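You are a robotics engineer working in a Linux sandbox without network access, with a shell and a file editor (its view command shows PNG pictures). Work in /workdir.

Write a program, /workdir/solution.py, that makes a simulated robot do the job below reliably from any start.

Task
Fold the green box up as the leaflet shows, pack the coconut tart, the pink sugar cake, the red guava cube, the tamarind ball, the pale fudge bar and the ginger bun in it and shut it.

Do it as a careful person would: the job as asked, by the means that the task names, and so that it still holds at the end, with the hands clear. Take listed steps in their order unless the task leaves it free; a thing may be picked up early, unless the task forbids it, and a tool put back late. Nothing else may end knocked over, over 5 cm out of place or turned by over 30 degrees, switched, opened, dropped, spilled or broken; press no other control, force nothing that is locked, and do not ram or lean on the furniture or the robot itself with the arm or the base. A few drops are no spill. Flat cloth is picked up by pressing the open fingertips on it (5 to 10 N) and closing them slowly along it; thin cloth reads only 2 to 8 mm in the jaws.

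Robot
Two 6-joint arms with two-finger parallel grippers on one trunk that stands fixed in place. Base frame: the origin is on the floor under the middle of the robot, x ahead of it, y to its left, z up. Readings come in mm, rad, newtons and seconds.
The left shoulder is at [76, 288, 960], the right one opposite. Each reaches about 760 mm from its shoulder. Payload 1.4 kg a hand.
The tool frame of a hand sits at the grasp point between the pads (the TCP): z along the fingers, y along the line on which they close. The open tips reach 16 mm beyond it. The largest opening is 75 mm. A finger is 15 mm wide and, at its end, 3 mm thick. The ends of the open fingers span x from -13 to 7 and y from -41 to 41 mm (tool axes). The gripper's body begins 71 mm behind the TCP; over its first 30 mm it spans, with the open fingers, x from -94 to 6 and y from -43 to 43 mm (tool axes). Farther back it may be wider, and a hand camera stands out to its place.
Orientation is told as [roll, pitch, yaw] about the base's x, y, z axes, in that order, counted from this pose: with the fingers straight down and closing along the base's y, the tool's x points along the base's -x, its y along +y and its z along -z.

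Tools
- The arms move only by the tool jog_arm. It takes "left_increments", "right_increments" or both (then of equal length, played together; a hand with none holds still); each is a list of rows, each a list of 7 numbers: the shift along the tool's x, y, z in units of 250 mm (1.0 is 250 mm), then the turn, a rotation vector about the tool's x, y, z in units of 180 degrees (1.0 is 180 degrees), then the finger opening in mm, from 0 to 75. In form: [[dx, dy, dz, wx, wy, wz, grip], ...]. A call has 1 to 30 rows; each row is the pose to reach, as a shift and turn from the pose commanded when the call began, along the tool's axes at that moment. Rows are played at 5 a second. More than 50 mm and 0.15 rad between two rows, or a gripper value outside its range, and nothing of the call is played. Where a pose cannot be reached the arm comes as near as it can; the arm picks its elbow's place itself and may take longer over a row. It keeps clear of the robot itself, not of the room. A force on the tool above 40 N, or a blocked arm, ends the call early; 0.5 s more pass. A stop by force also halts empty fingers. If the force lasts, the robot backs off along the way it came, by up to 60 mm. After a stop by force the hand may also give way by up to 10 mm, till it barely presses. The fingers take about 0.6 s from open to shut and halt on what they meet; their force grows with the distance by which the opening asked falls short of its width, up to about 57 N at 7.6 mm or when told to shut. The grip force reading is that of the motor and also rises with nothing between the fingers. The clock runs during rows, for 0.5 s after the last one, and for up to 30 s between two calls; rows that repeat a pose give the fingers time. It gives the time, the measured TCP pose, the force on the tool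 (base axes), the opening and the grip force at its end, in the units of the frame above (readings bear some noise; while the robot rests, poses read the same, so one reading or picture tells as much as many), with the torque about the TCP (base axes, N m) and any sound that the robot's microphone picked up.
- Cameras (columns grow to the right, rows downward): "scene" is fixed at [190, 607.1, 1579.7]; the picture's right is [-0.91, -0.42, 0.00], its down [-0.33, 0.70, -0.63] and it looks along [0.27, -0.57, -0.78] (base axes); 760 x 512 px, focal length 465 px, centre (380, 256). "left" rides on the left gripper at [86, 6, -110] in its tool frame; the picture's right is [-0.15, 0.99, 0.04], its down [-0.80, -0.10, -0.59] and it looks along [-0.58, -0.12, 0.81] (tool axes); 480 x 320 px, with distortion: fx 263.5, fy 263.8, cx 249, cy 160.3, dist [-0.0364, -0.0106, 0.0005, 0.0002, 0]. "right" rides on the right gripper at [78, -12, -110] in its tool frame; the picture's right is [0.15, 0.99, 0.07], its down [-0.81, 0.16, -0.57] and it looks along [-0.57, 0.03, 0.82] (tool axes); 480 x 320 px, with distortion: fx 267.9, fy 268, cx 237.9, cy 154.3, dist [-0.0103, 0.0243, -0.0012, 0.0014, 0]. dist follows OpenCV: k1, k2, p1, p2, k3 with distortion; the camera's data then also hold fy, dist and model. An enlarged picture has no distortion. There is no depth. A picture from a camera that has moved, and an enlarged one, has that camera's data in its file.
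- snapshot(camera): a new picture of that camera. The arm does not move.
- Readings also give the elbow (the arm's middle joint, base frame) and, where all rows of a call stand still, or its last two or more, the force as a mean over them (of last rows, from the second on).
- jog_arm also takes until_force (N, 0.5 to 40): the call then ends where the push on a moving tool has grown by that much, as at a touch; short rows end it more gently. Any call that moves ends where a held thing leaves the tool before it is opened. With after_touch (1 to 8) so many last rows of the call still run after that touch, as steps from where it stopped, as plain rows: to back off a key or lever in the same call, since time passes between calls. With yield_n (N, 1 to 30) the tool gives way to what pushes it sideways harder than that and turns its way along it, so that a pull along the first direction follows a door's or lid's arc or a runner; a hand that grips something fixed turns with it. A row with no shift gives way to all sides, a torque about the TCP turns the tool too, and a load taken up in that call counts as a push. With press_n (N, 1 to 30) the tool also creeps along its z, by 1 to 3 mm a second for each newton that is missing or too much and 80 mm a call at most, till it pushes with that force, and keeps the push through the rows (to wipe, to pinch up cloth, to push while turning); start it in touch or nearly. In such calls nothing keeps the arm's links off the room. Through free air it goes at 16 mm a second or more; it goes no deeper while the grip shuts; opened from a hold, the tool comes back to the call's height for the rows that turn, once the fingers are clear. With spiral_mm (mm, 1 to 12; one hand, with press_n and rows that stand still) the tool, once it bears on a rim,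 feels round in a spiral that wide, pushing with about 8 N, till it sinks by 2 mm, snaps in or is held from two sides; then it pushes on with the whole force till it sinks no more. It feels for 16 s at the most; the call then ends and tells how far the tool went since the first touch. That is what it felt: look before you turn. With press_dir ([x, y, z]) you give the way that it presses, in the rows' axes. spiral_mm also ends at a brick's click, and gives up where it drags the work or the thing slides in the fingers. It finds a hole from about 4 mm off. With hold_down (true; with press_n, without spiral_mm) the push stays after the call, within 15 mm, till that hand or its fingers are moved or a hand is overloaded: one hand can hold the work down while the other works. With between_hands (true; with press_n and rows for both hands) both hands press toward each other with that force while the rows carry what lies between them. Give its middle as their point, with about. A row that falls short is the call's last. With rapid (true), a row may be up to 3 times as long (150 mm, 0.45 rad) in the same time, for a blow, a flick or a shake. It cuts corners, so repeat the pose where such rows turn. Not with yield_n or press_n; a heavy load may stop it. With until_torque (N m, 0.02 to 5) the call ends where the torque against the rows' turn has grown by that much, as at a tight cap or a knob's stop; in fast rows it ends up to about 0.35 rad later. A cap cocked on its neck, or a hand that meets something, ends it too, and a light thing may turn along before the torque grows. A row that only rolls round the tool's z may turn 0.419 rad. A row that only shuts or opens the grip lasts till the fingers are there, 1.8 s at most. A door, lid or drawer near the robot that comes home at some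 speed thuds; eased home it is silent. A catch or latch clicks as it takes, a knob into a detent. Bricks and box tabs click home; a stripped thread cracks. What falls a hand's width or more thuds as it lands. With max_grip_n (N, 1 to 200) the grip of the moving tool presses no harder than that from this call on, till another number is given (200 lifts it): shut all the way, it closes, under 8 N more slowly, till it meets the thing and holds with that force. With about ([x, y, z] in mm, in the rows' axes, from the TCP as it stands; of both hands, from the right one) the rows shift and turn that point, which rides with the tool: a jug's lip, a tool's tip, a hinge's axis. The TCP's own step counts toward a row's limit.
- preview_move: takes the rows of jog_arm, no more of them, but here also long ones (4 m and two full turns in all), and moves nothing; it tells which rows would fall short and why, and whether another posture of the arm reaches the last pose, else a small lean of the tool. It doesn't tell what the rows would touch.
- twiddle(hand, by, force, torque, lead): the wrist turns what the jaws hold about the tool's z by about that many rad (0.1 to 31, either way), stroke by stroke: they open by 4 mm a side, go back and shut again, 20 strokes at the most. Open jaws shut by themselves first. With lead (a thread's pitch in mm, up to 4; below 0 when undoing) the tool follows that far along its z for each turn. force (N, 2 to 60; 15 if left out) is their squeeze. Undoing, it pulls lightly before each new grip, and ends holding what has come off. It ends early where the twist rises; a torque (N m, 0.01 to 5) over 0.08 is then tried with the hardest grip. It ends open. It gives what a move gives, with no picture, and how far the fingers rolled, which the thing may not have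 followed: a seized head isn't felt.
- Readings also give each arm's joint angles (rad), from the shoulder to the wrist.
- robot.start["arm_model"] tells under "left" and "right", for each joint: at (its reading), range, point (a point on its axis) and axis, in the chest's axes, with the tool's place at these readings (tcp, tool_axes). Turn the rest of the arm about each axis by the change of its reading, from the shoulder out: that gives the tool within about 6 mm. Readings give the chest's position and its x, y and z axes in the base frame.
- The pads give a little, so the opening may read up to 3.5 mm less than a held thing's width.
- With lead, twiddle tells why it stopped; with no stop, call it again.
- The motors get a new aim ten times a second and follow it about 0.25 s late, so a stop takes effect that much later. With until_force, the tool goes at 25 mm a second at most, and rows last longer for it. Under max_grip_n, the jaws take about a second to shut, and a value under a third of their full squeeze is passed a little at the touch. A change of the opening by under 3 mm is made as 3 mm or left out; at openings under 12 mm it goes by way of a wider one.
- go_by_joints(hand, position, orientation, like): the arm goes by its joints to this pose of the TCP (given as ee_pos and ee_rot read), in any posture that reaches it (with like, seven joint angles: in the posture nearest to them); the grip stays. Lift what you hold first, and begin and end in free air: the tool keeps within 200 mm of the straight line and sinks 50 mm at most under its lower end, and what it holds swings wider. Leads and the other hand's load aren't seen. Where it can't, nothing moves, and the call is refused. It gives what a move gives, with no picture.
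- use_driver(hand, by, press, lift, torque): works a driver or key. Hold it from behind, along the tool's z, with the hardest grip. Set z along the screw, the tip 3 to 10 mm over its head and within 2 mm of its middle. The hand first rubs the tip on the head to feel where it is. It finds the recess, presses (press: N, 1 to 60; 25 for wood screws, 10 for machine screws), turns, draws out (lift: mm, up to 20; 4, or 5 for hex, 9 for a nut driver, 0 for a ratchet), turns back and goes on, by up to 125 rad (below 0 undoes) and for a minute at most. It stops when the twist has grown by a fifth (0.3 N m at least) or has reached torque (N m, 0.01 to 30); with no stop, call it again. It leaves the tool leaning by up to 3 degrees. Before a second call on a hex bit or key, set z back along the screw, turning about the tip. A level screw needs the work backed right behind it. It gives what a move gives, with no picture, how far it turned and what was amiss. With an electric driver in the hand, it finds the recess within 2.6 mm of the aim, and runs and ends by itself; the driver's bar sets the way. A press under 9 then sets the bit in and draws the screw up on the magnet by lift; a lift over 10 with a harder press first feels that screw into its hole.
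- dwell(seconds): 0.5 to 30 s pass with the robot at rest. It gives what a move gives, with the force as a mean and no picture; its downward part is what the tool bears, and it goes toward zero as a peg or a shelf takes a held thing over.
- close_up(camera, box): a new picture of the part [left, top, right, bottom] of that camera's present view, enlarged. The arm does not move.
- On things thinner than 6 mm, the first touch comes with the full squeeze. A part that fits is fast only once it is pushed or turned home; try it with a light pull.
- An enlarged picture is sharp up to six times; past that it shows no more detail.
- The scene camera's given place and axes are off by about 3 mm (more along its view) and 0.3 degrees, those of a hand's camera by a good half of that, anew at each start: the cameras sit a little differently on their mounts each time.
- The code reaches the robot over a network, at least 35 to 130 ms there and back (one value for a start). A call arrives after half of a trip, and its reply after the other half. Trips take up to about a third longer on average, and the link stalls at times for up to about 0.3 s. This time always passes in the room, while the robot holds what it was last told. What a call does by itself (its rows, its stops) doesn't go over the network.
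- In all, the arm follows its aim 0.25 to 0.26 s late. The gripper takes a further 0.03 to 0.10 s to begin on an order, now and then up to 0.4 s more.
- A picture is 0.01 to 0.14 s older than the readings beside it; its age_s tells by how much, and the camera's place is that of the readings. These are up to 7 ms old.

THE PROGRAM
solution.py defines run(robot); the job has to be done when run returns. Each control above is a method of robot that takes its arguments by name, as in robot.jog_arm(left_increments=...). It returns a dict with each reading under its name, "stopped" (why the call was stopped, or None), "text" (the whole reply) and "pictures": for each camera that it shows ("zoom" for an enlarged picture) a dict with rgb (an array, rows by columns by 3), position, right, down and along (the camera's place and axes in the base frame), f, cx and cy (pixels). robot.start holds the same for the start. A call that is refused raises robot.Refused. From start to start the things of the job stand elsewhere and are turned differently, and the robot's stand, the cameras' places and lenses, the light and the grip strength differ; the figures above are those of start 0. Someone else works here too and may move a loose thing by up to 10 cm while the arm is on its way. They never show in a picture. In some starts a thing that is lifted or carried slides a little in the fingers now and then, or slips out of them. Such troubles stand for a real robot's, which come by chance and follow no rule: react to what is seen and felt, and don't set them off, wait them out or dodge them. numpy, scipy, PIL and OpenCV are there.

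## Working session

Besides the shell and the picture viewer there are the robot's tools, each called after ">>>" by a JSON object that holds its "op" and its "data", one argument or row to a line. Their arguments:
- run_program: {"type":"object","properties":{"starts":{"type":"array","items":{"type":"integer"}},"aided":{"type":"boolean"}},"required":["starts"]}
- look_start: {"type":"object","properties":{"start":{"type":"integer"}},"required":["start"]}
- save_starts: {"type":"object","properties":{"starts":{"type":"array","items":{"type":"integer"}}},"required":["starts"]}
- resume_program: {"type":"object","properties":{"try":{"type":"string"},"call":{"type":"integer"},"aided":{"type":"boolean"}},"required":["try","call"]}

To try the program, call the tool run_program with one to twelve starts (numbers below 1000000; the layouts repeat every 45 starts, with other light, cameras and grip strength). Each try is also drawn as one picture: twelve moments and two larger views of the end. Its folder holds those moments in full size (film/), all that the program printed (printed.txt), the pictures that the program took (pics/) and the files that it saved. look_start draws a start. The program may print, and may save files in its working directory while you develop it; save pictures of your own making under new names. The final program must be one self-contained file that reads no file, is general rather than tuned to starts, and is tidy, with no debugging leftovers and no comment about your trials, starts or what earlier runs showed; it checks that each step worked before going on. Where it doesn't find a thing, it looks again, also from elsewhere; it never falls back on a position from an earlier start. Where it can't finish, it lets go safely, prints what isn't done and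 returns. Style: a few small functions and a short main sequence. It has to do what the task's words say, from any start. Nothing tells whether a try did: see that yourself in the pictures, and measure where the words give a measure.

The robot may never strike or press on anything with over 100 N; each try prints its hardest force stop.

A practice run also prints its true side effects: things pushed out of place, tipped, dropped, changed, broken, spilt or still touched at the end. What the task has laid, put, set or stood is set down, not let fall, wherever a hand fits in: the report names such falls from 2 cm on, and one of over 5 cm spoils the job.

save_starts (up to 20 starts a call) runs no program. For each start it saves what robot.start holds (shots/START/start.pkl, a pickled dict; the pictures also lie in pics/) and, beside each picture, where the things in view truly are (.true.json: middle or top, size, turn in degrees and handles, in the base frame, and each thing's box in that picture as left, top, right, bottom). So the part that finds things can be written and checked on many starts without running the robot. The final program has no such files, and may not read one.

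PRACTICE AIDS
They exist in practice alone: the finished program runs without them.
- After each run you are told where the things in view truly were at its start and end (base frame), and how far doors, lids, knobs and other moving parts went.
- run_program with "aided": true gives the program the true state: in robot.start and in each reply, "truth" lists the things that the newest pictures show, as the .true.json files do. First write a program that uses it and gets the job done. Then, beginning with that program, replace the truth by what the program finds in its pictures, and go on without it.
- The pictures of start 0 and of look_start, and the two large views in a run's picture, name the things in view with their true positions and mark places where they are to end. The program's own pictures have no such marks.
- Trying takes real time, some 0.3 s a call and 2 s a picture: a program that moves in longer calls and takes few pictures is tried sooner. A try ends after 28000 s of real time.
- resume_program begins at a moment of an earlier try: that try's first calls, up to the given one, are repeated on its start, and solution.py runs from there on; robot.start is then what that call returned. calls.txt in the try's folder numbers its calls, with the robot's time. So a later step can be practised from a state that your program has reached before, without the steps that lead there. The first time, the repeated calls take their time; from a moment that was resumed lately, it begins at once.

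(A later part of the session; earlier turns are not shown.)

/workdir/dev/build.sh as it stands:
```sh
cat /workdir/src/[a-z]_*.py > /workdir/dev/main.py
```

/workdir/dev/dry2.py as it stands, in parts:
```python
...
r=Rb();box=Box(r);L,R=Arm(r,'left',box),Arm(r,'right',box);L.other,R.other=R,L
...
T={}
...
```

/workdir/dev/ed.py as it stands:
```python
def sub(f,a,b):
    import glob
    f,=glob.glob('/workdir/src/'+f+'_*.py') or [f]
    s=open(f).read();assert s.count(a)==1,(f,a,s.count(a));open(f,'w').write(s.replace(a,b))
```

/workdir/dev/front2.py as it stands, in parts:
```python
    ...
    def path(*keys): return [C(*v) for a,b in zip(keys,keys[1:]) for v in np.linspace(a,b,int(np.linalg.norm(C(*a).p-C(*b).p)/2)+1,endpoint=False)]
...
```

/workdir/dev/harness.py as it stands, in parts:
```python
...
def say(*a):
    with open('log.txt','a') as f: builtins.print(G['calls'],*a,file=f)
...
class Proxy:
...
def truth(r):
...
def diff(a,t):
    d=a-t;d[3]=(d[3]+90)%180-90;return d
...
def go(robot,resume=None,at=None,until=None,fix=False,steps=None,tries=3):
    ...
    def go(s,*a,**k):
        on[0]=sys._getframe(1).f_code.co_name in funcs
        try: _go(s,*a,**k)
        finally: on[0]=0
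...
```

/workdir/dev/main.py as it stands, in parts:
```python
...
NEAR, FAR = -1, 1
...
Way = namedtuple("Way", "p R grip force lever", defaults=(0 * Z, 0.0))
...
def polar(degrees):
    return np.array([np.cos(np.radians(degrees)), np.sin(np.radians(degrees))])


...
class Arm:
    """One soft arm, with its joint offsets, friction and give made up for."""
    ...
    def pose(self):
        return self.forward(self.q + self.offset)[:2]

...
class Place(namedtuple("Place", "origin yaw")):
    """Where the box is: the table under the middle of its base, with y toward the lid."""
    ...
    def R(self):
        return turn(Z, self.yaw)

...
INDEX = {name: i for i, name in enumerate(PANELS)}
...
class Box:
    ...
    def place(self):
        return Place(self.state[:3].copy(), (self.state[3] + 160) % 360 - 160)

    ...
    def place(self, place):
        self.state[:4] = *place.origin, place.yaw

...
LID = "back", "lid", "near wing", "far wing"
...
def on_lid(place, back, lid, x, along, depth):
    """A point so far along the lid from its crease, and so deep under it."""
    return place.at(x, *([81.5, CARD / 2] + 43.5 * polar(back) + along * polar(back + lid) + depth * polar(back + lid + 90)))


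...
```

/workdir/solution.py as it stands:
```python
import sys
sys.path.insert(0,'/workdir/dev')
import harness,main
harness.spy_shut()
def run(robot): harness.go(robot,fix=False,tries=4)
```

```bash
cd /workdir && awk '$1>860 && $1<901 || $1>1090 && $1<1129' runs/145_start46/log.txt | cut -c1-100; echo; awk '$1>796 && $1<836 || $1>975 && $1<1015' runs/145_start62/log.txt | cut -c1-100; cat dev/wg.py; python3 dev/wg.py '145_*' 4
```

```text
869 ~ l 114 92 133 r -113 90 125 f -3 0 0 a nan 26 69 70 94 d -1 1 1
872 ~ l 97 90 132 r -100 85 125 f -6 -0 0 a nan 26 91 93 94 d -0 -0 -1
875 ~ l 98 61 132 r -96 63 122 f -6 -0 0 a nan 30 97 91 94 d 0 -3 -2
878 ~ l 97 33 121 r -97 38 110 f -6 -0 0 a nan 33 100 92 94 d -3 -4 -1
881 ~ l 97 12 105 r -95 17 93 f -6 -0 -0 a nan 44 105 94 94 d -3 -4 -1
884 ~ l 97 -5 86 r -93 1 72 f -6 -0 -0 a nan 52 111 95 nan d -3 -4 -1
887 ~ l 96 -7 71 r -94 -1 61 f -6 -0 -1 a nan nan 109 94 nan d -3 -3 -1
890 ~ l 97 -8 61 r -92 -3 57 f -6 -0 -1 a nan nan 108 93 nan d -2 -2 -1
893 ~ l 97 -12 56 r -89 -7 49 f -6 -0 -1 a nan nan 109 92 nan d -2 -1 -1
896 ~ l 97 -16 46 r -87 -14 39 f -6 -0 -1 a nan nan 110 91 nan d -5 5 -2
1097 ~ l 112 90 133 r -111 89 124 f -3 0 0 a nan 34 75 74 95 d -0 -1 0
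1100 ~ l 97 86 133 r -97 86 125 f -6 0 0 a nan 33 100 97 95 d -1 -1 0
1103 ~ l 97 58 129 r -94 59 120 f -6 -0 0 a nan 38 102 96 95 d -2 -2 -1
1106 ~ l 96 32 121 r -96 36 111 f -6 -0 0 a nan 40 101 97 95 d -2 -2 -1
1109 ~ l 95 12 104 r -97 17 94 f -6 -0 -0 a nan 50 97 98 95 d -2 -2 -1
1112 ~ l 95 -4 84 r -99 1 74 f -6 -0 -0 a nan 58 95 97 95 d 1 -2 -1
1115 ~ l 96 -10 75 r -99 -2 66 f -6 -0 -1 a nan 61 94 97 95 d 1 -2 -1
1118 ~ l 97 -15 60 r -97 -3 56 f -6 0 -1 a nan 62 96 94 95 d 2 -1 0
1121 ~ l 96 -18 51 r -95 -9 50 f -6 0 -1 a nan 64 96 92 95 d 2 3 0
1124 ~ l 96 -21 43 r -94 -12 42 f -6 0 -1 a nan 66 96 91 nan d -0 7 0

804 ~ l 111 90 134 r -114 87 125 f -3 -0 0 a nan 28 73 74 97 d -1 0 -0
807 ~ l 100 88 134 r -102 87 125 f -6 -0 0 a nan 28 93 91 97 d -0 -1 -1
810 ~ l 99 61 132 r -100 63 120 f -6 -0 0 a nan 34 102 90 97 d 1 -3 -2
813 ~ l 99 28 120 r -99 34 110 f -6 -0 0 a nan 36 108 90 97 d -1 -1 -1
816 ~ l 97 9 106 r -90 12 93 f -6 -0 -0 a nan 42 118 93 96 d -7 1 -0
819 ~ l 97 -8 85 r -91 -5 72 f -6 -0 -0 a nan 50 117 94 nan d -5 2 -1
822 ~ l 95 -13 71 r -90 -7 65 f -6 -0 -1 a nan 52 116 92 nan d -4 4 -2
825 ~ l 96 -14 59 r -89 -12 53 f -6 -0 -1 a nan nan 114 92 nan d -5 6 -2
828 ~ l 95 -18 54 r -88 -15 48 f -6 -0 -1 a nan nan 86 92 nan d -5 7 -2
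831 ~ l 97 -22 48 r -84 -19 41 f -6 -0 -1 a nan nan 86 92 nan d -8 10 -3
981 ~ l 121 89 129 r -118 88 121 f -1 0 0 a nan 34 73 59 94 d -1 1 1
984 ~ l 103 82 130 r -103 84 122 f -4 0 0 a nan 34 97 86 94 d -2 1 1
987 ~ l 98 68 130 r -102 73 119 f -6 -0 0 a nan 36 98 94 94 d 3 -1 -1
990 ~ l 98 42 121 r -104 48 113 f -6 -0 0 a nan 38 96 93 94 d 3 -1 -0
993 ~ l 98 18 110 r -105 29 103 f -6 0 -0 a nan 43 92 92 94 d 4 -1 1
996 ~ l 98 -5 92 r -107 9 84 f -6 0 -0 a nan 50 92 93 94 d 5 1 2
999 ~ l 97 -15 75 r -106 -1 68 f -6 0 -1 a nan 54 92 94 94 d 5 2 3
1002 ~ l 98 -19 63 r -105 -5 58 f -6 0 -1 a nan 59 92 93 94 d 5 2 3
1005 ~ l 97 -19 58 r -103 -3 52 f -6 0 -1 a nan 65 92 93 94 d 5 2 3
1008 ~ l 98 -21 55 r -102 -7 48 f -6 0 -1 a nan 66 92 91 94 d 5 3 2
1011 ~ l 161 74 129 r -108 74 113 f 0 0 0 a nan 33 68 55 94 d -27 7 -0
import sys,glob,numpy as np
n=int(sys.argv[2])
for f in sorted(glob.glob('/workdir/runs/%s/log.txt'%sys.argv[1])):
    rows=[]
    def flush():
        if rows: print(f.split('/')[3].replace('_start','/'),' | '.join(rows[:n]),'=>',rows[-1])
        rows.clear()
    for l in open(f):
        w=l.split()
        if len(w)>22 and w[1]=='~' and w[6]=='r':
            b,lid,nw,fw=map(float,w[15:19]);b=90 if b!=b else b;s=np.radians(b+lid);h=np.array([81.5+43.5*np.cos(np.radians(b)),1.5+43.5*np.sin(np.radians(b))]);o='%.0f'%(b+lid)
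            for k,a in(3,fw),(7,nw):
                x,y,z=map(float,w[k:k+3]);r=[y,z]-h;o+=' %s%d,%.0f,%.0f'%(w[k-1],abs(x),r@[-np.sin(s),np.cos(s)],a)
            rows.append(o+' d'+w[21])
        elif len(w)>1 and w[1]=='look': flush()
    flush()
145/11 116 l111,-51,72 r115,-43,64 d-1 | 75 l98,47,92 r97,50,93 d-2 | 122 l98,-28,92 r96,-19,96 d-2 | 128 l97,-8,93 r96,-3,98 d-3 => nan l94,nan,92 r93,nan,95 d-1
145/46 116 l114,-48,70 r113,-43,69 d-1 | 116 l97,-46,93 r100,-38,91 d-0 | 120 l98,-26,91 r96,-22,97 d0 | 123 l97,-1,92 r97,1,100 d-3 => nan l97,nan,91 r87,nan,110 d-5
145/46 122 l121,-58,57 r117,-50,66 d-1 | 122 l103,-52,85 r102,-47,91 d-1 | 125 l97,-40,95 r96,-37,99 d1 | 127 l96,-17,95 r96,-15,101 d-1 => 122 l154,-43,56 r109,-33,64 d-24
145/46 123 l114,-57,70 r110,-52,76 d-1 | 122 l98,-50,96 r96,-46,98 d-1 | 127 l97,-31,95 r95,-30,101 d-1 | 129 l96,-6,96 r96,-6,100 d-1 => 154 l96,44,91 r93,44,98 d-2
145/46 122 l121,-58,58 r118,-52,67 d-1 | 123 l103,-53,87 r103,-49,91 d-1 | 126 l97,-43,95 r97,-40,101 d0 | 129 l97,-22,96 r96,-18,101 d-1 => 123 l160,-39,56 r103,-32,64 d-27
145/46 124 l112,-56,74 r111,-50,75 d-0 | 123 l97,-52,97 r97,-47,100 d-1 | 128 l97,-33,96 r94,-28,102 d-2 | 130 l96,-11,97 r96,-8,101 d-2 => 156 l96,44,91 r94,41,96 d-0
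145/50 117 l111,-50,74 r114,-45,68 d1 | 117 l99,-45,93 r98,-39,94 d-2 | 123 l98,-27,92 r97,-23,96 d-2 | 125 l98,1,92 r98,2,95 d-2 => nan l97,nan,90 r96,nan,108 d-1
145/50 123 l120,-58,59 r119,-53,66 d1 | 123 l104,-51,87 r101,-50,92 d-1 | 129 l99,-44,95 r97,-44,98 d-0 | 129 l97,-17,95 r99,-20,97 d1 => 148 l157,-68,86 r109,-51,86 d-25
145/53 74 l113,50,73 r112,49,68 d-3 | 76 l102,51,91 r98,50,90 d-4 | 89 l101,53,91 r94,49,99 d-5 | 102 l98,53,93 r96,52,103 d-2 => 144 l97,62,91 r90,60,105 d-3
145/57 117 l114,-50,74 r112,-47,72 d-0 | 117 l99,-47,93 r100,-43,93 d-0 | 123 l100,-28,91 r99,-25,96 d0 | 126 l100,-2,90 r98,-5,100 d0 => nan l100,nan,88 r83,nan,86 d-13
145/62 118 l111,-49,74 r114,-42,73 d-1 | 118 l100,-48,91 r102,-42,93 d-0 | 124 l99,-32,90 r100,-27,102 d1 | 126 l99,-1,90 r99,0,108 d-1 => nan l97,nan,92 r84,nan,86 d-8
145/62 122 l121,-54,57 r118,-52,70 d-1 | 122 l105,-51,83 r103,-49,96 d-1 | 127 l97,-41,94 r101,-40,98 d4 | 127 l98,-14,93 r103,-16,95 d3 => 123 l159,-41,54 r109,-31,67 d-27
145/62 124 l114,-57,70 r110,-53,82 d-2 | 124 l100,-54,94 r99,-49,98 d-2 | 127 l98,-31,92 r99,-29,100 d3 | 130 l98,-7,92 r101,-5,100 d2 => nan l97,nan,91 r87,nan,114 d-4
145/62 124 l121,-53,59 r118,-48,73 d-1 | 124 l103,-48,86 r103,-45,97 d-2 | 126 l98,-39,94 r102,-37,98 d3 | 128 l98,-16,93 r104,-15,96 d3 => 123 l161,-39,55 r108,-31,68 d-27
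145/62 123 l114,-57,70 r109,-53,87 d-2 | 124 l98,-52,94 r101,-50,99 d1 | 130 l97,-37,93 r103,-35,99 d4 | 132 l97,-9,93 r104,-10,97 d4 => 157 l98,36,90 r97,36,108 d4
145/62 124 l119,-58,60 r118,-52,74 d-2 | 124 l104,-53,87 r102,-52,98 d-1 | 129 l97,-48,94 r103,-45,98 d5 | 131 l97,-22,94 r103,-23,96 d2 => 144 l155,-60,86 r115,-47,86 d-22
145/64 117 l112,-52,75 r115,-43,70 d-3 | 118 l101,-48,93 r101,-39,92 d-3 | 125 l101,-30,91 r102,-22,89 d-3 | 129 l101,-6,90 r106,-1,88 d0 => nan l100,nan,89 r99,nan,96 d2
145/9 115 l112,-49,70 r113,-40,65 d-3 | 116 l99,-45,92 r99,-36,89 d-3 | 119 l98,-19,92 r97,-13,93 d-3 | 123 l97,7,94 r96,6,97 d-1 => nan l94,nan,91 r95,nan,93 d1
```

```bash
cd /workdir/dev && cp -r ../src /tmp/src_145 && python3 - <<'E'
from ed import sub
sub('g','((74, 3), 92) if side == FAR else ((42, -24), 80)','((74, 3), 108) if side == FAR else ((42, -24), 102)')
sub('g','(*(now + 3), 0, 6, 0)','(*(now + 1), 0, 6, 0)')
sub('g','(90, 64, 0, 6, 1), (90, 72, 0, 6, 1)]','(90, 61, 0, 6, 1), (90, 68, 0, 6, 1)]')
sub('g','back = (90, 70, 14), (90, 66, 36),','back = (90, 65, 14), (90, 61, 36),')
E
sh build.sh; python3 dry2.py 17 | tail -1; for s in 1 2 3; do python3 dry3.py 17 $s; done
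cat > x4.py <<'E'
import sys
sys.path.insert(0,'/workdir/dev')
import harness,main
from harness import *
def spy(L,R,box):
    _gb=Arm.go_both;n=[0]
    def gb(s,a,b,k):
        for u,v in zip(a,b):
            _gb(s,[u],[v],k);n[0]+=1
            if n[0]%2 and len(a)==1: continue
            t=truth(s.robot.snapshot(camera='scene'));I=lambda v:' '.join('%.0f'%x for x in v)
            if np.isnan(t[[0]+[4+INDEX[k] for k in LID]]).any(): u=truth(s.robot.snapshot(camera='right'));t=np.where(np.isnan(t),u,t)
            P=Place(np.r_[t[:2],box.state[2]],box.place.yaw+diff(t,box.state)[3]);bk,ld=t[4+INDEX['back']],t[4+INDEX['lid']]
            def rel(a):
                x,y,z=P.R.T@(a.pose()[0]-P.origin);r=np.array([y-81.5,z-1.5])-43.5*polar(bk);return 'x%.0f z%.0f al%.0f de%.0f'%(x,z,r@polar(bk+ld),r@polar(bk+ld+90))
            say(rel(L),'|',rel(R),'a',I(t[4+INDEX[k]] for k in LID),'d',I(P.R.T[:2,:2]@(t[:2]-box.state[:2])))
    Arm.go_both=gb
def run(robot):
    harness.go(robot,'shut',at=AT,steps=[spy,main.wings_in],fix=False,tries=1)
AT=796
E
cp x4.py ../solution.py
```

```text
shut 193 {}
```

>>> {"op": "resume_program", "data": {
  "try": "145_start62",
  "call": 796,
  "aided": true
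}}

```text
start 62: the program ran to its end; ended at 1645 s after 50 calls; force stops 1, the hardest at 40 N; side effects: none; picture: runs/146_start62/film.png
truly, at the start (base frame, mm): green box middle [489.0, 269.0, 745.0], turned -6.0 degrees; coconut tart middle [507.0, -222.0, 757.0], turned 52.0 degrees; green box inside top [490.0, 271.0, 746.0], turned -6.0 degrees; pink sugar cake middle [489.0, -163.0, 759.0], turned -96.0 degrees; red guava cube middle [572.0, -146.0, 759.0], turned -112.0 degrees; tamarind ball middle [473.0, -111.0, 761.0], turned 142.0 degrees; pale fudge bar middle [580.0, -196.0, 757.0], turned -8.0 degrees; ginger bun middle [516.0, -76.0, 759.0], turned -115.0 degrees; green box left front ear middle [352.0, 177.0, 745.0], turned to 0.0 degrees (shut 90.0, open 0.0); green box inner wall middle [474.0, 117.0, 745.0], turned to 0.0 degrees (shut 90.0, open 0.0); green box left side middle [362.0, 282.0, 745.0], turned to 0.0 degrees (shut 90.0, open 0.0); green box wall top middle [477.0, 142.0, 745.0], turned to -0.0 degrees (shut 90.0, open 0.0); green box front wall middle [479.0, 166.0, 745.0], turned to -0.0 degrees (shut 90.0, open 0.0); green box left back ear middle [372.0, 384.0, 745.0], turned to 0.0 degrees (shut 90.0, open 0.0); green box right front ear middle [606.0, 152.0, 745.0], turned to 0.0 degrees (shut 90.0, open 0.0); green box back wall middle [500.0, 372.0, 745.0], turned to -0.0 degrees (shut 90.0, open 0.0)
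truly, at the end (base frame, mm): green box middle [408.0, 178.0, 745.0], turned 63.0 degrees; coconut tart middle [398.0, 248.0, 756.0], turned 172.0 degrees; green box inside top [406.0, 179.0, 746.0], turned 63.0 degrees; pink sugar cake middle [450.0, 222.0, 759.0], turned 25.0 degrees; red guava cube middle [427.0, 168.0, 758.0], turned 29.0 degrees; tamarind ball middle [376.0, 197.0, 760.0], turned -90.0 degrees; pale fudge bar middle [400.0, 119.0, 756.0], turned 112.0 degrees; ginger bun middle [349.0, 149.0, 758.0], turned -17.0 degrees; green box left lid wing middle [248.0, 137.0, 855.0], turned to 63.8 degrees (shut 90.0, open 0.0); green box left back ear middle [300.0, 140.0, 767.0], turned to 88.1 degrees (shut 90.0, open 0.0); green box lid middle [285.0, 240.0, 847.0], turned to 26.3 degrees (shut 90.0, open 0.0); green box lid flap middle [278.0, 244.0, 923.0], turned to 97.9 degrees (shut 90.0, open 0.0); green box left side middle [360.0, 82.0, 766.0], turned to 88.6 degrees (shut 90.0, open 0.0); green box right back ear middle [375.0, 287.0, 767.0], turned to 88.8 degrees (shut 90.0, open 0.0); green box back wall middle [321.0, 222.0, 760.0], turned to 44.5 degrees (shut 90.0, open 0.0); green box right side middle [456.0, 273.0, 766.0], turned to 89.0 degrees (shut 90.0, open 0.0)
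truly, parts that move: green box left front ear turns from 90 (shut) to 0 (open) degrees: 0 at the start, -1.1 to 149.2 on the way, 89.5 at the end; green box inner wall turns from 90 (shut) to 0 (open) degrees: 0 at the start, 0 to 111.2 on the way, 98.2 at the end; green box left side turns from 90 (shut) to 0 (open) degrees: 0 at the start, 0 to 134.7 on the way, 88.6 at the end; green box wall top turns from 90 (shut) to 0 (open) degrees: -0 at the start, -0.1 to 99.1 on the way, 80.8 at the end; green box front wall turns from 90 (shut) to 0 (open) degrees: -0 at the start, -1.5 to 91.4 on the way, 89.4 at the end; green box left back ear turns from 90 (shut) to 0 (open) degrees: 0 at the start, -1.2 to 148.4 on the way, 88.1 at the end; green box right front ear turns from 90 (shut) to 0 (open) degrees: 0 at the start, -27.8 to 150.2 on the way, 89.5 at the end; green box back wall turns from 90 (shut) to 0 (open) degrees: -0 at the start, -0.8 to 77.3 on the way, 44.5 at the end
```

```bash
cd /workdir && cut -c1-170 runs/146_start62/log.txt
```

```text
0 /workdir/runs/145_start62/at796.pkl 0.30000000000001137
796 resumed 0.006999999999999895
796 STEP spy t 1603.4 real 0
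796 STEP wings_in t 1603.4 real 0
806 x112 z149 al107 de45 | x-117 z144 al101 de45 a 47 26 73 nan d 0 1
810 x98 z149 al107 de48 | x-99 z144 al102 de47 a 46 26 100 nan d 0 1
814 x97 z146 al107 de48 | x-94 z143 al104 de45 a 57 31 110 nan d -2 -2
818 x97 z135 alnan denan | x-88 z131 alnan denan a nan 36 114 94 d -7 -4
822 x97 z117 alnan denan | x-86 z112 alnan denan a nan 46 64 95 d -8 -3
826 x97 z95 alnan denan | x-86 z88 alnan denan a nan 52 64 95 d -8 -3
830 x96 z81 alnan denan | x-86 z80 alnan denan a nan 54 64 91 d -9 -2
834 x134 z79 alnan denan | x-84 z67 alnan denan a nan nan 64 55 d -29 -4
837 x162 z80 alnan denan | x-104 z68 alnan denan a nan nan 64 nan d -29 -4
840 x162 z99 alnan denan | x-103 z96 alnan denan a nan nan nan 55 d -29 -4
843 x160 z127 alnan denan | x-105 z123 alnan denan a nan 26 64 55 d -29 -4
846 x160 z144 al99 de58 | x-109 z135 al89 de58 a 44 26 64 nan d -29 -4
846 END real 60
```

```bash
cd /workdir/dev && python3 - <<'E'
from ed import sub
sub('g','''    tilts, along = ((74, 3), 108) if side == FAR else ((42, -24), 102)
    tilt, depth = (np.interp(back + lid, [74, 150], ends) for ends in (tilts, (38, 30)))
    return Way(on_lid(place, back, lid, side * (97 + off), along, depth),''','''    tilt = np.interp(back + lid, [74, 104, 150], [74 if side == FAR else 44, 46, 3])
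    return Way(on_lid(place, back, lid, side * (97 + off), 98, np.interp(back + lid, [74, 150], [38, 30])),''')
sub('g','''(*(now + 1), 0, 6, 0), (72, 40, 0, 6, 0),
            (88, 50, 0, 6, 0.5), (90, 61, 0, 6, 1), (90, 68, 0, 6, 1)]''','''(*(now + 1), 3, 5.5, 0), (72, 40, 1, 6, 0),
            (88, 50, 0, 8, 0.5), (90, 61, 0, 8, 1), (90, 68, 0, 8, 1)]''')
E
sh build.sh; python3 dry2.py 17 | tail -2; for s in 1 2 3 4 5 6; do python3 dry3.py 17 $s; done
```

```text
lid_over 9 {}
shut 193 {'plate': (27, 'shut:1526>wings_in:1487')}
```

>>> {"op": "resume_program", "data": {
  "try": "145_start62",
  "call": 796,
  "aided": true
}}

```text
start 62: the program ran to its end; ended at 1651 s after 59 calls; force stops 0; side effects: none; picture: runs/147_start62/film.png
truly, at the start (base frame, mm): green box middle [489.0, 269.0, 745.0], turned -6.0 degrees; coconut tart middle [507.0, -222.0, 757.0], turned 52.0 degrees; green box inside top [490.0, 271.0, 746.0], turned -6.0 degrees; pink sugar cake middle [489.0, -163.0, 759.0], turned -96.0 degrees; red guava cube middle [572.0, -146.0, 759.0], turned -112.0 degrees; tamarind ball middle [473.0, -111.0, 761.0], turned 142.0 degrees; pale fudge bar middle [580.0, -196.0, 757.0], turned -8.0 degrees; ginger bun middle [516.0, -76.0, 759.0], turned -115.0 degrees; green box left front ear middle [352.0, 177.0, 745.0], turned to 0.0 degrees (shut 90.0, open 0.0); green box inner wall middle [474.0, 117.0, 745.0], turned to 0.0 degrees (shut 90.0, open 0.0); green box left side middle [362.0, 282.0, 745.0], turned to 0.0 degrees (shut 90.0, open 0.0); green box wall top middle [477.0, 142.0, 745.0], turned to -0.0 degrees (shut 90.0, open 0.0); green box front wall middle [479.0, 166.0, 745.0], turned to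 -0.0 degrees (shut 90.0, open 0.0); green box left back ear middle [372.0, 384.0, 745.0], turned to 0.0 degrees (shut 90.0, open 0.0); green box right front ear middle [606.0, 152.0, 745.0], turned to 0.0 degrees (shut 90.0, open 0.0); green box back wall middle [500.0, 372.0, 745.0], turned to -0.0 degrees (shut 90.0, open 0.0)
truly, at the end (base frame, mm): green box middle [434.0, 200.0, 745.0], turned 63.0 degrees; coconut tart middle [437.0, 261.0, 756.0], turned 158.0 degrees; green box inside top [433.0, 201.0, 746.0], turned 63.0 degrees; pink sugar cake middle [479.0, 241.0, 759.0], turned 29.0 degrees; red guava cube middle [453.0, 188.0, 758.0], turned 29.0 degrees; tamarind ball middle [402.0, 218.0, 760.0], turned -91.0 degrees; pale fudge bar middle [426.0, 139.0, 756.0], turned 111.0 degrees; ginger bun middle [384.0, 169.0, 758.0], turned -11.0 degrees; green box left lid wing middle [361.0, 120.0, 834.0], turned to 81.4 degrees (shut 90.0, open 0.0); green box right lid wing middle [456.0, 307.0, 834.0], turned to 81.1 degrees (shut 90.0, open 0.0); green box right back ear middle [406.0, 308.0, 767.0], turned to 101.0 degrees (shut 90.0, open 0.0); green box left back ear middle [331.0, 159.0, 767.0], turned to 100.8 degrees (shut 90.0, open 0.0); green box lid middle [396.0, 220.0, 843.0], turned to 58.9 degrees (shut 90.0, open 0.0); green box left side middle [386.0, 105.0, 766.0], turned to 88.5 degrees (shut 90.0, open 0.0); green box right side middle [483.0, 296.0, 766.0], turned to 88.4 degrees (shut 90.0, open 0.0); green box back wall middle [356.0, 240.0, 765.0], turned to 73.0 degrees (shut 90.0, open 0.0)
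truly, parts that move: green box left front ear turns from 90 (shut) to 0 (open) degrees: 0 at the start, 0 to 0 on the way, 0 at the end; green box inner wall turns from 90 (shut) to 0 (open) degrees: 0 at the start, 0 to 98.2 on the way, 98.2 at the end; green box left side turns from 90 (shut) to 0 (open) degrees: 0 at the start, 0 to 88.9 on the way, 88.5 at the end; green box wall top turns from 90 (shut) to 0 (open) degrees: -0 at the start, -0 to 80.8 on the way, 80.8 at the end; green box front wall turns from 90 (shut) to 0 (open) degrees: -0 at the start, -0 to 89.4 on the way, 89.4 at the end; green box left back ear turns from 90 (shut) to 0 (open) degrees: 0 at the start, 0 to 172 on the way, 100.8 at the end; green box right front ear turns from 90 (shut) to 0 (open) degrees: 0 at the start, 0 to 0 on the way, 0 at the end; green box back wall turns from 90 (shut) to 0 (open) degrees: -0 at the start, -0 to 73 on the way, 73 at the end
```

```bash
cd /workdir && cut -c1-170 runs/147_start62/log.txt
```

```text
0 /workdir/runs/145_start62/at796.pkl 0.30000000000001137
796 resumed 0.006999999999999895
796 STEP spy t 1603.4 real 0
796 STEP wings_in t 1603.4 real 0
805 x113 z138 al97 de44 | x-116 z142 al100 de45 a 46 27 72 72 d 1 -0
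809 x100 z139 al96 de47 | x-98 z143 al101 de48 a 45 27 99 nan d -0 -1
813 x98 z139 al99 de48 | x-100 z144 al103 de58 a 50 33 95 nan d -1 -9
817 x100 z127 alnan denan | x-98 z129 alnan denan a nan 38 94 89 d -2 -11
821 x100 z114 alnan denan | x-100 z109 alnan denan a nan 48 93 89 d -2 -11
825 x98 z91 alnan denan | x-105 z83 alnan denan a nan 65 90 90 d -2 -11
829 x98 z81 alnan denan | x-107 z79 alnan denan a nan 65 89 89 d 1 -14
833 x97 z70 alnan denan | x-107 z74 alnan denan a nan 64 88 88 d 3 -18
837 x99 z65 alnan denan | x-105 z67 alnan denan a nan 65 88 86 d 3 -18
841 x99 z58 alnan denan | x-103 z63 alnan denan a nan 66 91 90 d 3 -18
844 x107 z65 alnan denan | x-110 z58 alnan denan a nan 62 84 83 d 3 -18
847 x132 z68 alnan denan | x-136 z61 alnan denan a nan 59 81 81 d 3 -17
850 x130 z90 alnan denan | x-136 z93 alnan denan a nan 59 81 81 d 3 -17
853 x131 z119 alnan denan | x-139 z115 alnan denan a nan 59 81 81 d 3 -17
855 x129 z137 al66 de-66 | x-137 z139 al72 de-64 a 73 59 81 81 d 3 -17
855 END real 73
```

```bash
cd /workdir && cat src/g_shut.py && diff /tmp/src_145/g_shut.py src/g_shut.py
```

```text
# ---------------------------------------------------------------- shutting

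LID = "back", "lid", "near wing", "far wing"
# Standing, with the wings in, resting on the flap, and shut.
LID_POSES = (48, 28, 53, 53), (82, 61, 87, 87), (86, 80, 87, 87), (89, 93, 87, 87)


def on_lid(place, back, lid, x, along, depth):
    """A point so far along the lid from its crease, and so deep under it."""
    return place.at(x, *([81.5, CARD / 2] + 43.5 * polar(back) + along * polar(back + lid) + depth * polar(back + lid + 90)))


def lid_over(left, right, box):
    """Push the lid over until it stands up by itself. The right hand keeps the box from sliding."""
    def way(back, lid, tilt, off=0, beyond=0, force=0):
        slope = max(0, 109 - tilt - back - lid)
        along, depth = np.array([154 + beyond, -4 - off]) - 27 * polar(slope)
        R = place.R @ turn(X, -tilt) @ turn(Y, -15 - max(0, tilt) / 3) @ DOWN
        return Way(on_lid(place, back, lid, 0, along, depth), R, 0, force * place.R @ [0, *polar(back + lid + 90 + slope)])

    def stop(y, z):
        return Way(place.at(0, y, z), lean(place.yaw + 80, 48), 0)

    if box["back"] + box["lid"] > 62:
        return
    bring(left, box, box.place.moved(*PACKING), tolerance=20)
    place, now = box.place, (box["back"], box["lid"], 70 - box["back"] - box["lid"])
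    right.swing(stop(-130, 90))
    right.settle(stop(-95, 30), 3)
    right.go(stop(-82, 30), speed=30)
    left.swing(way(*now, off=15, beyond=70))
    left.go(way(*now, off=15))
    keys = (60, 3, 8), (75, 5, -9), (88, 8, -22), (88, 28, -22), (88, 45, -15), (88, 54, -8)
    left.go(way(*now), *(way(*key, force=2) for key in keys), speed=80, wait=10)
    box["back"], box["lid"] = 48, 26
    left.go(way(70, 45, -15), way(52, 30, -5), way(52, 28, -5, off=25), way(52, 28, -5, off=25, beyond=60), speed=60)
    right.go(stop(-110, 40), stop(-220, 150))
    survey(left, box, (0, 20), "back", "lid", slant=10)
    if box["back"] + box["lid"] < 62:
        raise Trouble("the lid does not stand up")


def at_wing(place, side, back, lid, off, squeeze=0, down=0):
    """Shut fingers laid on the outside of a wing."""
    tilt = np.interp(back + lid, [74, 104, 150], [74 if side == FAR else 44, 46, 3])
    return Way(on_lid(place, back, lid, side * (97 + off), 98, np.interp(back + lid, [74, 150], [38, 30])),
               place.R @ turn(X, -tilt) @ turn(Y, 21 * side) @ upright(Y), 0, place.R @ [-side * squeeze, 0, -down])


def wings_in(left, right, box):
    """Squeeze the wings between both hands and lower the lid until they are between the side walls."""
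    bring(left, box, box.place.moved(*CLOSING), tolerance=9)
    place, now, hands = box.place, np.array([box["back"], box["lid"]]), {left: FAR, right: NEAR}
    for arm, side in hands.items():
        arm.swing(at_wing(place, side, *now, 74))
        arm.settle(at_wing(place, side, *now, 42), 3)
    keys = [(*now, 32, 0, 0), (*(now + 1), 3, 5.5, 0), (72, 40, 1, 6, 0),
            (88, 50, 0, 8, 0.5), (90, 61, 0, 8, 1), (90, 68, 0, 8, 1)]
    trims = np.zeros((2, 3))
    for key in np.vstack([np.linspace(a, b, 5)[1:] for a, b in zip(keys, keys[1:])]):
        ways = [at_wing(place, side, *key) for side in hands.values()]
        left.go_both(*([shifted(arm, way, place.R @ trim)] for arm, way, trim in zip(hands, ways, trims)), 3)
        misses = np.array([way.p - arm.pose()[0] for way, arm in zip(ways, hands)]) @ place.R
        if misses[0, 0] - misses[1, 0] > 25:
            break  # a finger has slipped off its wing
        misses[:, 2] -= misses[:, 2].mean() * (key[4] == 0)
        trims = np.clip(trims + 0.6 * misses, [-10, -25, -25], [10, 25, 25])
    back = (90, 65, 14), (90, 61, 36), (88, 45, 36), (72, 40, 36), (55, 30, 36)
    left.go_both(*([shifted(arm, at_wing(place, side, *np.minimum(angles, key[:2]), 0), side * off * place.R @ X)
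                    for *angles, off in back] for arm, side in hands.items()), 4)


def tuck_flap(left, right, box):
    """One fingertip lowers the lid while the other nudges the flap in behind the front wall."""
    def way(slope, along, tilt=3, force=1, up=0):
        R = box.place.R @ turn(X, tilt) @ upright(-X)
        return Way(on_lid(box.place, 88, slope - 88, 0, along, -2) - 35 * R[:, 1] + up * Z, R, 70, -force * Z, 35)

    now = box["back"] + box["lid"]
    low = np.clip(now, 159, 168)
    left.swing(way(now, 110, -6, 0, up=65))
    left.settle(way(now, 110, 0, 0, up=25), 4)
    left.settle(way(low, 108), 3)
    left.go(way(low, 72)._replace(force=1.5 * box.place.R @ Y - Z), speed=30)
    follow(left, way, [(low, 72, 3), (172, 60, 3), (180, 66, -4)], 7)
    left.go(way(181, 70, -4, 10), speed=10, wait=4)
    left.go(way(179, 70, -4, 0), way(179, 70, -4, 0, up=60), speed=60)


def measure_lid(left, right, box):
    """Find the box from above, and measure from the side how far its lid is down."""
    worked(box.robot, overview, left, box, *LID, choices=LID_POSES)
    rest(left, 0.8)
    right.swing(vantage(right, box, (0, -10, 45), slant=58, distance=330))
    box.look(hand_view(right), *LID, choices=LID_POSES)
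    rest(right, 0.6)


def shut(left, right, box):
    for _ in range(3):
        (wings_in if box["back"] + box["lid"] < 125 else tuck_flap)(left, right, box)
        measure_lid(left, right, box)
        if box["back"] + box["lid"] > 177:
            return
    raise Trouble("the lid is not shut")
47,49c47,48
<     tilts, along = ((74, 3), 92) if side == FAR else ((42, -24), 80)
<     tilt, depth = (np.interp(back + lid, [74, 150], ends) for ends in (tilts, (38, 30)))
<     return Way(on_lid(place, back, lid, side * (97 + off), along, depth),
---
>     tilt = np.interp(back + lid, [74, 104, 150], [74 if side == FAR else 44, 46, 3])
>     return Way(on_lid(place, back, lid, side * (97 + off), 98, np.interp(back + lid, [74, 150], [38, 30])),
60,61c59,60
<     keys = [(*now, 32, 0, 0), (*(now + 3), 0, 6, 0), (72, 40, 0, 6, 0),
<             (88, 50, 0, 6, 0.5), (90, 64, 0, 6, 1), (90, 72, 0, 6, 1)]
---
>     keys = [(*now, 32, 0, 0), (*(now + 1), 3, 5.5, 0), (72, 40, 1, 6, 0),
>             (88, 50, 0, 8, 0.5), (90, 61, 0, 8, 1), (90, 68, 0, 8, 1)]
71c70
<     back = (90, 70, 14), (90, 66, 36), (88, 45, 36), (72, 40, 36), (55, 30, 36)
---
>     back = (90, 65, 14), (90, 61, 36), (88, 45, 36), (72, 40, 36), (55, 30, 36)
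```

```bash
cd /workdir && cat src/a_arm.py src/z_main.py && cat dev/x4.py dev/full.py dev/build.sh
```

```text
import copy
import functools
import itertools
import re
from collections import namedtuple

import cv2
import numpy as np
from scipy import ndimage
from scipy.optimize import least_squares
from scipy.spatial.transform import Rotation

X, Y, Z = np.eye(3)
DOWN = np.diag([-1.0, 1.0, -1.0])
TIP = np.array([1.0, 0.0, 16.0])
JOINTS = [0, 1, 3, 4, 5, 6]
STIFFNESS = np.array([70, 70, 70, 30, 10, 10]) * 1000.0  # N mm per rad
FLEX = 0.1
TRUNK = 175, 865  # its front and its top
CARD = 3.0
NEAR, FAR = -1, 1
# Points on the fingers, the gripper's body and its camera, from the fingertips.
HAND = np.array([point for part in ([(0,), (-35, 0, 35), (0, -25, -50)], [(-45,), (-40, 0, 40), (-45,)],
                                    [(-94, -45, 5), (-45, 0, 45), (-80, -115)], [(60, 100), (-20, 20), (-110, -145)])
                 for point in itertools.product(*part)])

# A place for the fingertips, with the opening, and the force that they apply
# at `lever` mm along the closing line.
Way = namedtuple("Way", "p R grip force lever", defaults=(0 * Z, 0.0))


class Trouble(Exception):
    """A step did not go as planned."""


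def worked(robot, action, *arguments, **options):
    try:
        action(*arguments, **options)
    except (Trouble, robot.Refused) as trouble:
        print(f"{action.__name__}: {trouble}")
        return False
    return True


def turn(axis, degrees):
    return cv2.Rodrigues(np.radians(degrees) * np.asarray(axis, float))[0]


def exp(vector):
    return cv2.Rodrigues(np.asarray(vector, float))[0]


def log(R):
    return Rotation.from_matrix(R).as_rotvec()


def polar(degrees):
    return np.array([np.cos(np.radians(degrees)), np.sin(np.radians(degrees))])


def unit(vectors):
    return vectors / (np.linalg.norm(vectors, axis=-1, keepdims=True) + 1e-12)


def dot(a, b):
    return (a * b).sum(-1)


def apart(a, b):
    return np.linalg.norm((a - b)[..., :2], axis=-1)


def rotated(axes, vectors):
    return np.einsum("nij,nj->ni", axes, vectors)


def in_trunk(points, margin=0):
    return (points[:, ::2] - margin < TRUNK).all(1)


def roomy(way):
    """Whether hand and wrist keep well clear of the robot's trunk."""
    return (way.p - 180 * way.R[:, 2])[0] > 210 and not in_trunk(way.p + HAND @ way.R.T, 25).any()


def camera_place(picture):
    axes = np.transpose([picture[key] for key in ("right", "down", "along")])
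    return np.array(picture["position"], float), Rotation.from_matrix(axes).as_matrix()


# ---------------------------------------------------------------- the arms

class Arm:
    """One soft arm, with its joint offsets, friction and give made up for."""

    def __init__(self, robot, name, box):
        self.robot, self.name, self.box, self.other = robot, name, box, None
        model, chest = robot.start["arm_model"][name], np.array(robot.start["chest position"])
        self.zero, self.range, self.points, self.axes = (
            np.array(model[key])[JOINTS] for key in ("at", "range", "point", "axis"))
        self.points += chest
        self.axes /= np.linalg.norm(self.axes, axis=1, keepdims=True)
        self.tool = Rotation.from_matrix(np.transpose(model["tool_axes"])).as_matrix()
        self.tip = model["tcp"] + chest + self.tool @ TIP
        eye, axes = camera_place(robot.start["pictures"][name])
        self.eye, self.eye_axes = self.tool.T @ (eye - self.tip), self.tool.T @ axes
        self.q = self.aim = self.command = self.zero
        self.offset, self.shift = np.zeros(6), np.zeros(3)
        self.lead = np.array([[-4, -25, -19, -14, -13, -13], [4, 23, 10, 15, 14, 12]]) / 1000
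        self.sense, self.nudge = np.zeros((2, 6))
        self.way = Way(*self.pose(), 75)
        self.reply, self.adrift, self.taken_at, self.clicks = robot.start, False, None, 0

    def forward(self, q):
        """Fingertip place, tool axes and Jacobian at these joint angles."""
        R, shift, axes, points = np.eye(3), self.shift, [], []
        for axis, point, angle in zip(self.axes, self.points, q - self.zero):
            axes.append(R @ axis)
            points.append(R @ point + shift)
            step = exp(axis * angle)
            shift, R = shift + R @ (point - step @ point), R @ step
        p = R @ self.tip + shift
        return p, R @ self.tool, np.vstack([np.cross(axes, p - points).T, np.transpose(axes)])

    def pose(self):
        return self.forward(self.q + self.offset)[:2]

    def solve(self, way, seed=None, margin=0.03):
        """Joint readings for a way point, or None where it is out of reach."""
        if seed is None:
            x, y, _ = way.p - 170 * way.R[:, 2] - self.points[0]
            seed = np.array([np.arctan2(y, x) * self.axes[0, 2], 0.7, 1.6, 0.5, 1.57, 0])
        q = seed
        for _ in range(40):
            p, R, J = self.forward(q + self.offset)
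            error = np.r_[way.p - p, 200 * log(way.R @ R.T)]
            if np.abs(error).max() < 0.05:
                return q
            J[3:] *= 200
            step = np.linalg.solve(J.T @ J + 10 * np.eye(6), J.T @ error)
            q = np.clip(q + step * min(1, 0.4 / np.abs(step).max()), *(self.range + [margin, -margin]).T)
        return None

    def joints(self, way, seed=None):
        q = self.solve(way, seed)
        if q is None:
            raise Trouble(f"the {self.name} hand cannot reach {np.round(way.p)}")
        return q

    def lines(self, ways, speed, count=None):
        """Joint aims, five a second, along straight lines through the way points."""
        path, a, q = [], self.way, self.aim
        for b in ways:
            twist = log(b.R @ a.R.T)
            length = max(np.linalg.norm(b.p - a.p), 150 * np.linalg.norm(twist),
                         abs(b.grip - a.grip) / 1.5, 1.5 * np.linalg.norm(b.force - a.force))
            steps = count or max(1, int(np.ceil(5 * length / speed)))
            for t in np.arange(1, steps + 1) / steps:
                p, _, grip, force, lever = (u + t * (v - u) for u, v in zip(a, b))
                way = Way(p, exp(t * twist) @ a.R, grip, force, lever)
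                q = self.joints(way, q)
                path.append((q, way))
            a = b
        return path

    def go(self, *ways, speed=120, wait=0.0, **options):
        """Straight through the way points, then `wait` seconds at the last."""
        path = self.lines(ways, speed)
        self.play(path + path[-1:] * int(5 * wait), options)

    def go_both(self, mine, others, steps):
        """Both hands in step, with so many rows for each pair of way points."""
        self.play(self.lines(mine, 0, steps), {}, self.other.lines(others, 0, steps))

    def swing(self, way):
        """Through free air by the joints, and over the box if that is in the way."""
        if self.adrift:
            self.rejoin()
        routes = []
        for lift in 0, 45, 90, 140:
            level = min(self.way.p[2], way.p[2]) + lift
            ends = [self.solve(end._replace(p=np.maximum(end.p, [-np.inf, -np.inf, level]))) for end in (self.way, way)]
            corners = [self.aim] + [q for q in ends if lift and q is not None] + [self.joints(way)]
            route = np.vstack([np.linspace(a, b, int(np.abs(b - a).max() / 0.022) + 2)[1:]
                               for a, b in zip(corners, corners[1:])])
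            swept = np.vstack([p + HAND @ R.T for p, R, _ in map(self.forward, route + self.offset)])
            touches = self.box.touches(swept) + in_trunk(swept).sum()
            routes.append((touches, lift, route[::-5][::-1]))
            if not touches:
                break
        self.play([(q, way) for q in min(routes)[2]], {})

    def settle(self, way, tolerance=2.0):
        """Go to a free way point and nudge the joints until the readings agree with it."""
        before = self.q
        self.go(way, speed=70, wait=0.4)
        for j in np.flatnonzero((self.q - before) * self.sense > 0.01):
            side = int(self.sense[j] > 0)
            self.lead[side, j] += np.clip(self.command[j] - self.q[j] - self.lead[side, j], -0.015, 0.015) / 4
        for _ in range(4):
            if np.linalg.norm(self.pose()[0] - way.p) < tolerance:
                return
            miss = np.where(np.abs(self.aim - self.q) > 0.003, self.aim - self.q, 0)
            self.nudge = np.where(miss * self.sense < 0, 0, self.nudge + np.clip(0.8 * miss, -0.015, 0.015))
            self.sense = np.where(miss, np.sign(miss), self.sense)
            self.go(way, wait=0.2)

    def commands(self, path):
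        """Joint commands that lead the aims by friction and load."""
        commands, last = [], self.motor if self.way.force.any() else self.q
        previous = self.command
        for q, way in path:
            _, R, J = self.forward(q + self.offset)
            give = J.T @ np.r_[way.force, np.cross(way.lever * R[:, 1], way.force)] / STIFFNESS
            motor = q + FLEX * give
            self.nudge = self.nudge * np.exp(-np.abs(motor - last) / 0.03)
            self.sense, last = np.clip(self.sense + (motor - last) / 0.0012, -1, 1), motor
            lead = self.lead.mean(0) + self.sense * (self.lead[1] - self.lead[0]) / 2
            command = np.clip(motor + give + lead + self.nudge, *(self.range + [0.01, -0.01]).T)
            step = J @ (command - previous)
            count = int(max(np.linalg.norm(step[:3]) / 44, np.linalg.norm(step[3:]) / 0.14)) + 1
            commands += [(c, way.grip) for c in np.linspace(previous, command, count + 1)[1:]]
            previous = command
        (self.aim, self.way), self.motor = path[-1], last
        return commands

    def rows(self, commands):
        p0, R0, _ = self.forward(self.command)
        rows = []
        for self.command, grip in commands:
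            p, R, _ = self.forward(self.command)
            shift = R0.T @ (p - R @ TIP - p0) + TIP
            rows.append(np.r_[shift / 250, log(R0.T @ R) / np.pi, np.clip(grip, 0, 75)].tolist())
        return rows

    def play(self, path, options, others=None):
        plans = {arm: arm.commands(aims) for arm, aims in ((self, path), (self.other, others)) if aims}
        length = max(map(len, plans.values()))
        for i in range(0, length, 30):
            rows = {arm.name + "_increments": arm.rows((plan + plan[-1:] * length)[i:min(i + 30, length)])
                    for arm, plan in plans.items()}
            reply = self.robot.jog_arm(**rows, **options)
            self.read(reply)
            short = re.search(".*out of reach.*", reply["text"])
            if reply["stopped"] or short:
                others = others or [(self.other.aim, self.other.way)]
                self.lose_track()
                self.other.lose_track()
                snap = re.search(r"row (\d+).*left the tool", reply["stopped"] or "")
                if "passed its limit" in (reply["stopped"] or "") and path[-1][1].force.any():
                    return  # it was meant to press
                if self.taken_at or not snap:
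                    raise Trouble(reply["stopped"] or short[0])
                done = min(i + int(snap[1]), length - 1) / length  # card that snaps over is no reason to stop
                return self.play(path[int(done * len(path)):], options, others[int(done * len(others)):])

    def read(self, reply):
        self.clicks += reply["text"].partition("heard:")[2].partition("\n")[0].count("click")
        for arm in (self, self.other):
            arm.reply, arm.q = reply, np.array(reply[arm.name + "_joint angles"])[JOINTS]

    def lose_track(self):
        self.aim = self.command = self.q
        self.way, self.adrift = Way(*self.pose(), self.way.grip), True

    def rejoin(self):
        """Set the robot's own commanded pose anew, after a move that was cut short."""
        p, R, _ = self.forward(self.command)
        self.read(self.robot.go_by_joints(hand=self.name, position=(p - R @ TIP - self.shift).tolist(),
                                          orientation=Rotation.from_matrix(R @ DOWN).as_euler("xyz").tolist()))
        self.adrift = False

    def grip(self, opening, force=200, wait=0.6):
        self.go(self.way._replace(grip=opening), speed=999, wait=wait, max_grip_n=force)

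    def step(self, vector, speed=120):
        self.go(self.way._replace(p=self.way.p + vector, force=0 * Z), speed=speed)

    @property
    def width(self):
        return self.reply[self.name + "_gripper_width"]

    @property
    def squeeze(self):
        return self.reply[self.name + "_grasp_force"]


# ---------------------------------------------------------------- the job

STEPS = [get_bearings, sides_up, ears_in, front_wall_up, front_wall_over, back_wall_up,
         wings_up, flap_in, set_down, pack, lid_over, shut]


def let_go(arm, box):
    """Put back a held sweet, stop pressing, open the hand and draw it clear."""
    if arm.taken_at:
        worked(box.robot, put, arm, arm.taken_at)
    arm.taken_at = None
    if arm.way.p[2] < box.place.origin[2] + 150:
        worked(box.robot, arm.step, arm.pose()[0] + 2 * Z - arm.way.p, speed=60)
        worked(box.robot, release, arm, 72)
    worked(box.robot, rest, arm, 0.3)


def find_again(left, right, box):
    """Look for the box with the fixed camera, and then with the hand's."""
    moved = [name for name, i in INDEX.items() if box[name] != box.seen[4 + i]]
    worked(box.robot, overview, left, box, *moved)
    survey(left, box, (0, 170 if box["base"] > 15 else 0), *moved)


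def attempt(step, left, right, box, tries=4):
    """Do a step. Where it goes wrong, let go, look at the box and begin the step anew."""
    look = measure_lid if step is shut else find_again
    for _ in range(tries):
        if worked(box.robot, step, left, right, box):
            return True
        for arm in [left] if box["base"] > 30 else [right, left]:  # the right hand props a tipped tray
            let_go(arm, box)
        if step is not get_bearings and not any(worked(box.robot, look, left, right, box) for _ in range(2)):
            break
    return False


def run(robot):
    box = Box(robot)
    left, right = Arm(robot, "left", box), Arm(robot, "right", box)
    left.other, right.other = right, left
    undone = list(itertools.dropwhile(lambda step: attempt(step, left, right, box), STEPS))
    for arm in left, right:
        let_go(arm, box)
    print("Not done: " + ", ".join(step.__name__ for step in undone) if undone else "The box is folded, packed and shut.")
import sys
sys.path.insert(0,'/workdir/dev')
import harness,main
from harness import *
def spy(L,R,box):
    _gb=Arm.go_both;n=[0]
    def gb(s,a,b,k):
        for u,v in zip(a,b):
            _gb(s,[u],[v],k);n[0]+=1
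            if n[0]%2 and len(a)==1: continue
            t=truth(s.robot.snapshot(camera='scene'));I=lambda v:' '.join('%.0f'%x for x in v)
            if np.isnan(t[[0]+[4+INDEX[k] for k in LID]]).any(): u=truth(s.robot.snapshot(camera='right'));t=np.where(np.isnan(t),u,t)
            P=Place(np.r_[t[:2],box.state[2]],box.place.yaw+diff(t,box.state)[3]);bk,ld=t[4+INDEX['back']],t[4+INDEX['lid']]
            def rel(a):
                x,y,z=P.R.T@(a.pose()[0]-P.origin);r=np.array([y-81.5,z-1.5])-43.5*polar(bk);return 'x%.0f z%.0f al%.0f de%.0f'%(x,z,r@polar(bk+ld),r@polar(bk+ld+90))
            say(rel(L),'|',rel(R),'a',I(t[4+INDEX[k]] for k in LID),'d',I(P.R.T[:2,:2]@(t[:2]-box.state[:2])))
    Arm.go_both=gb
def run(robot):
    harness.go(robot,'shut',at=AT,steps=[spy,main.wings_in],fix=False,tries=1)
AT=796
import sys
sys.path.insert(0,'/workdir/dev')
import harness,main
harness.spy_shut()
def run(robot): harness.go(robot,fix=False,tries=4)
cat /workdir/src/[a-z]_*.py > /workdir/dev/main.py
```

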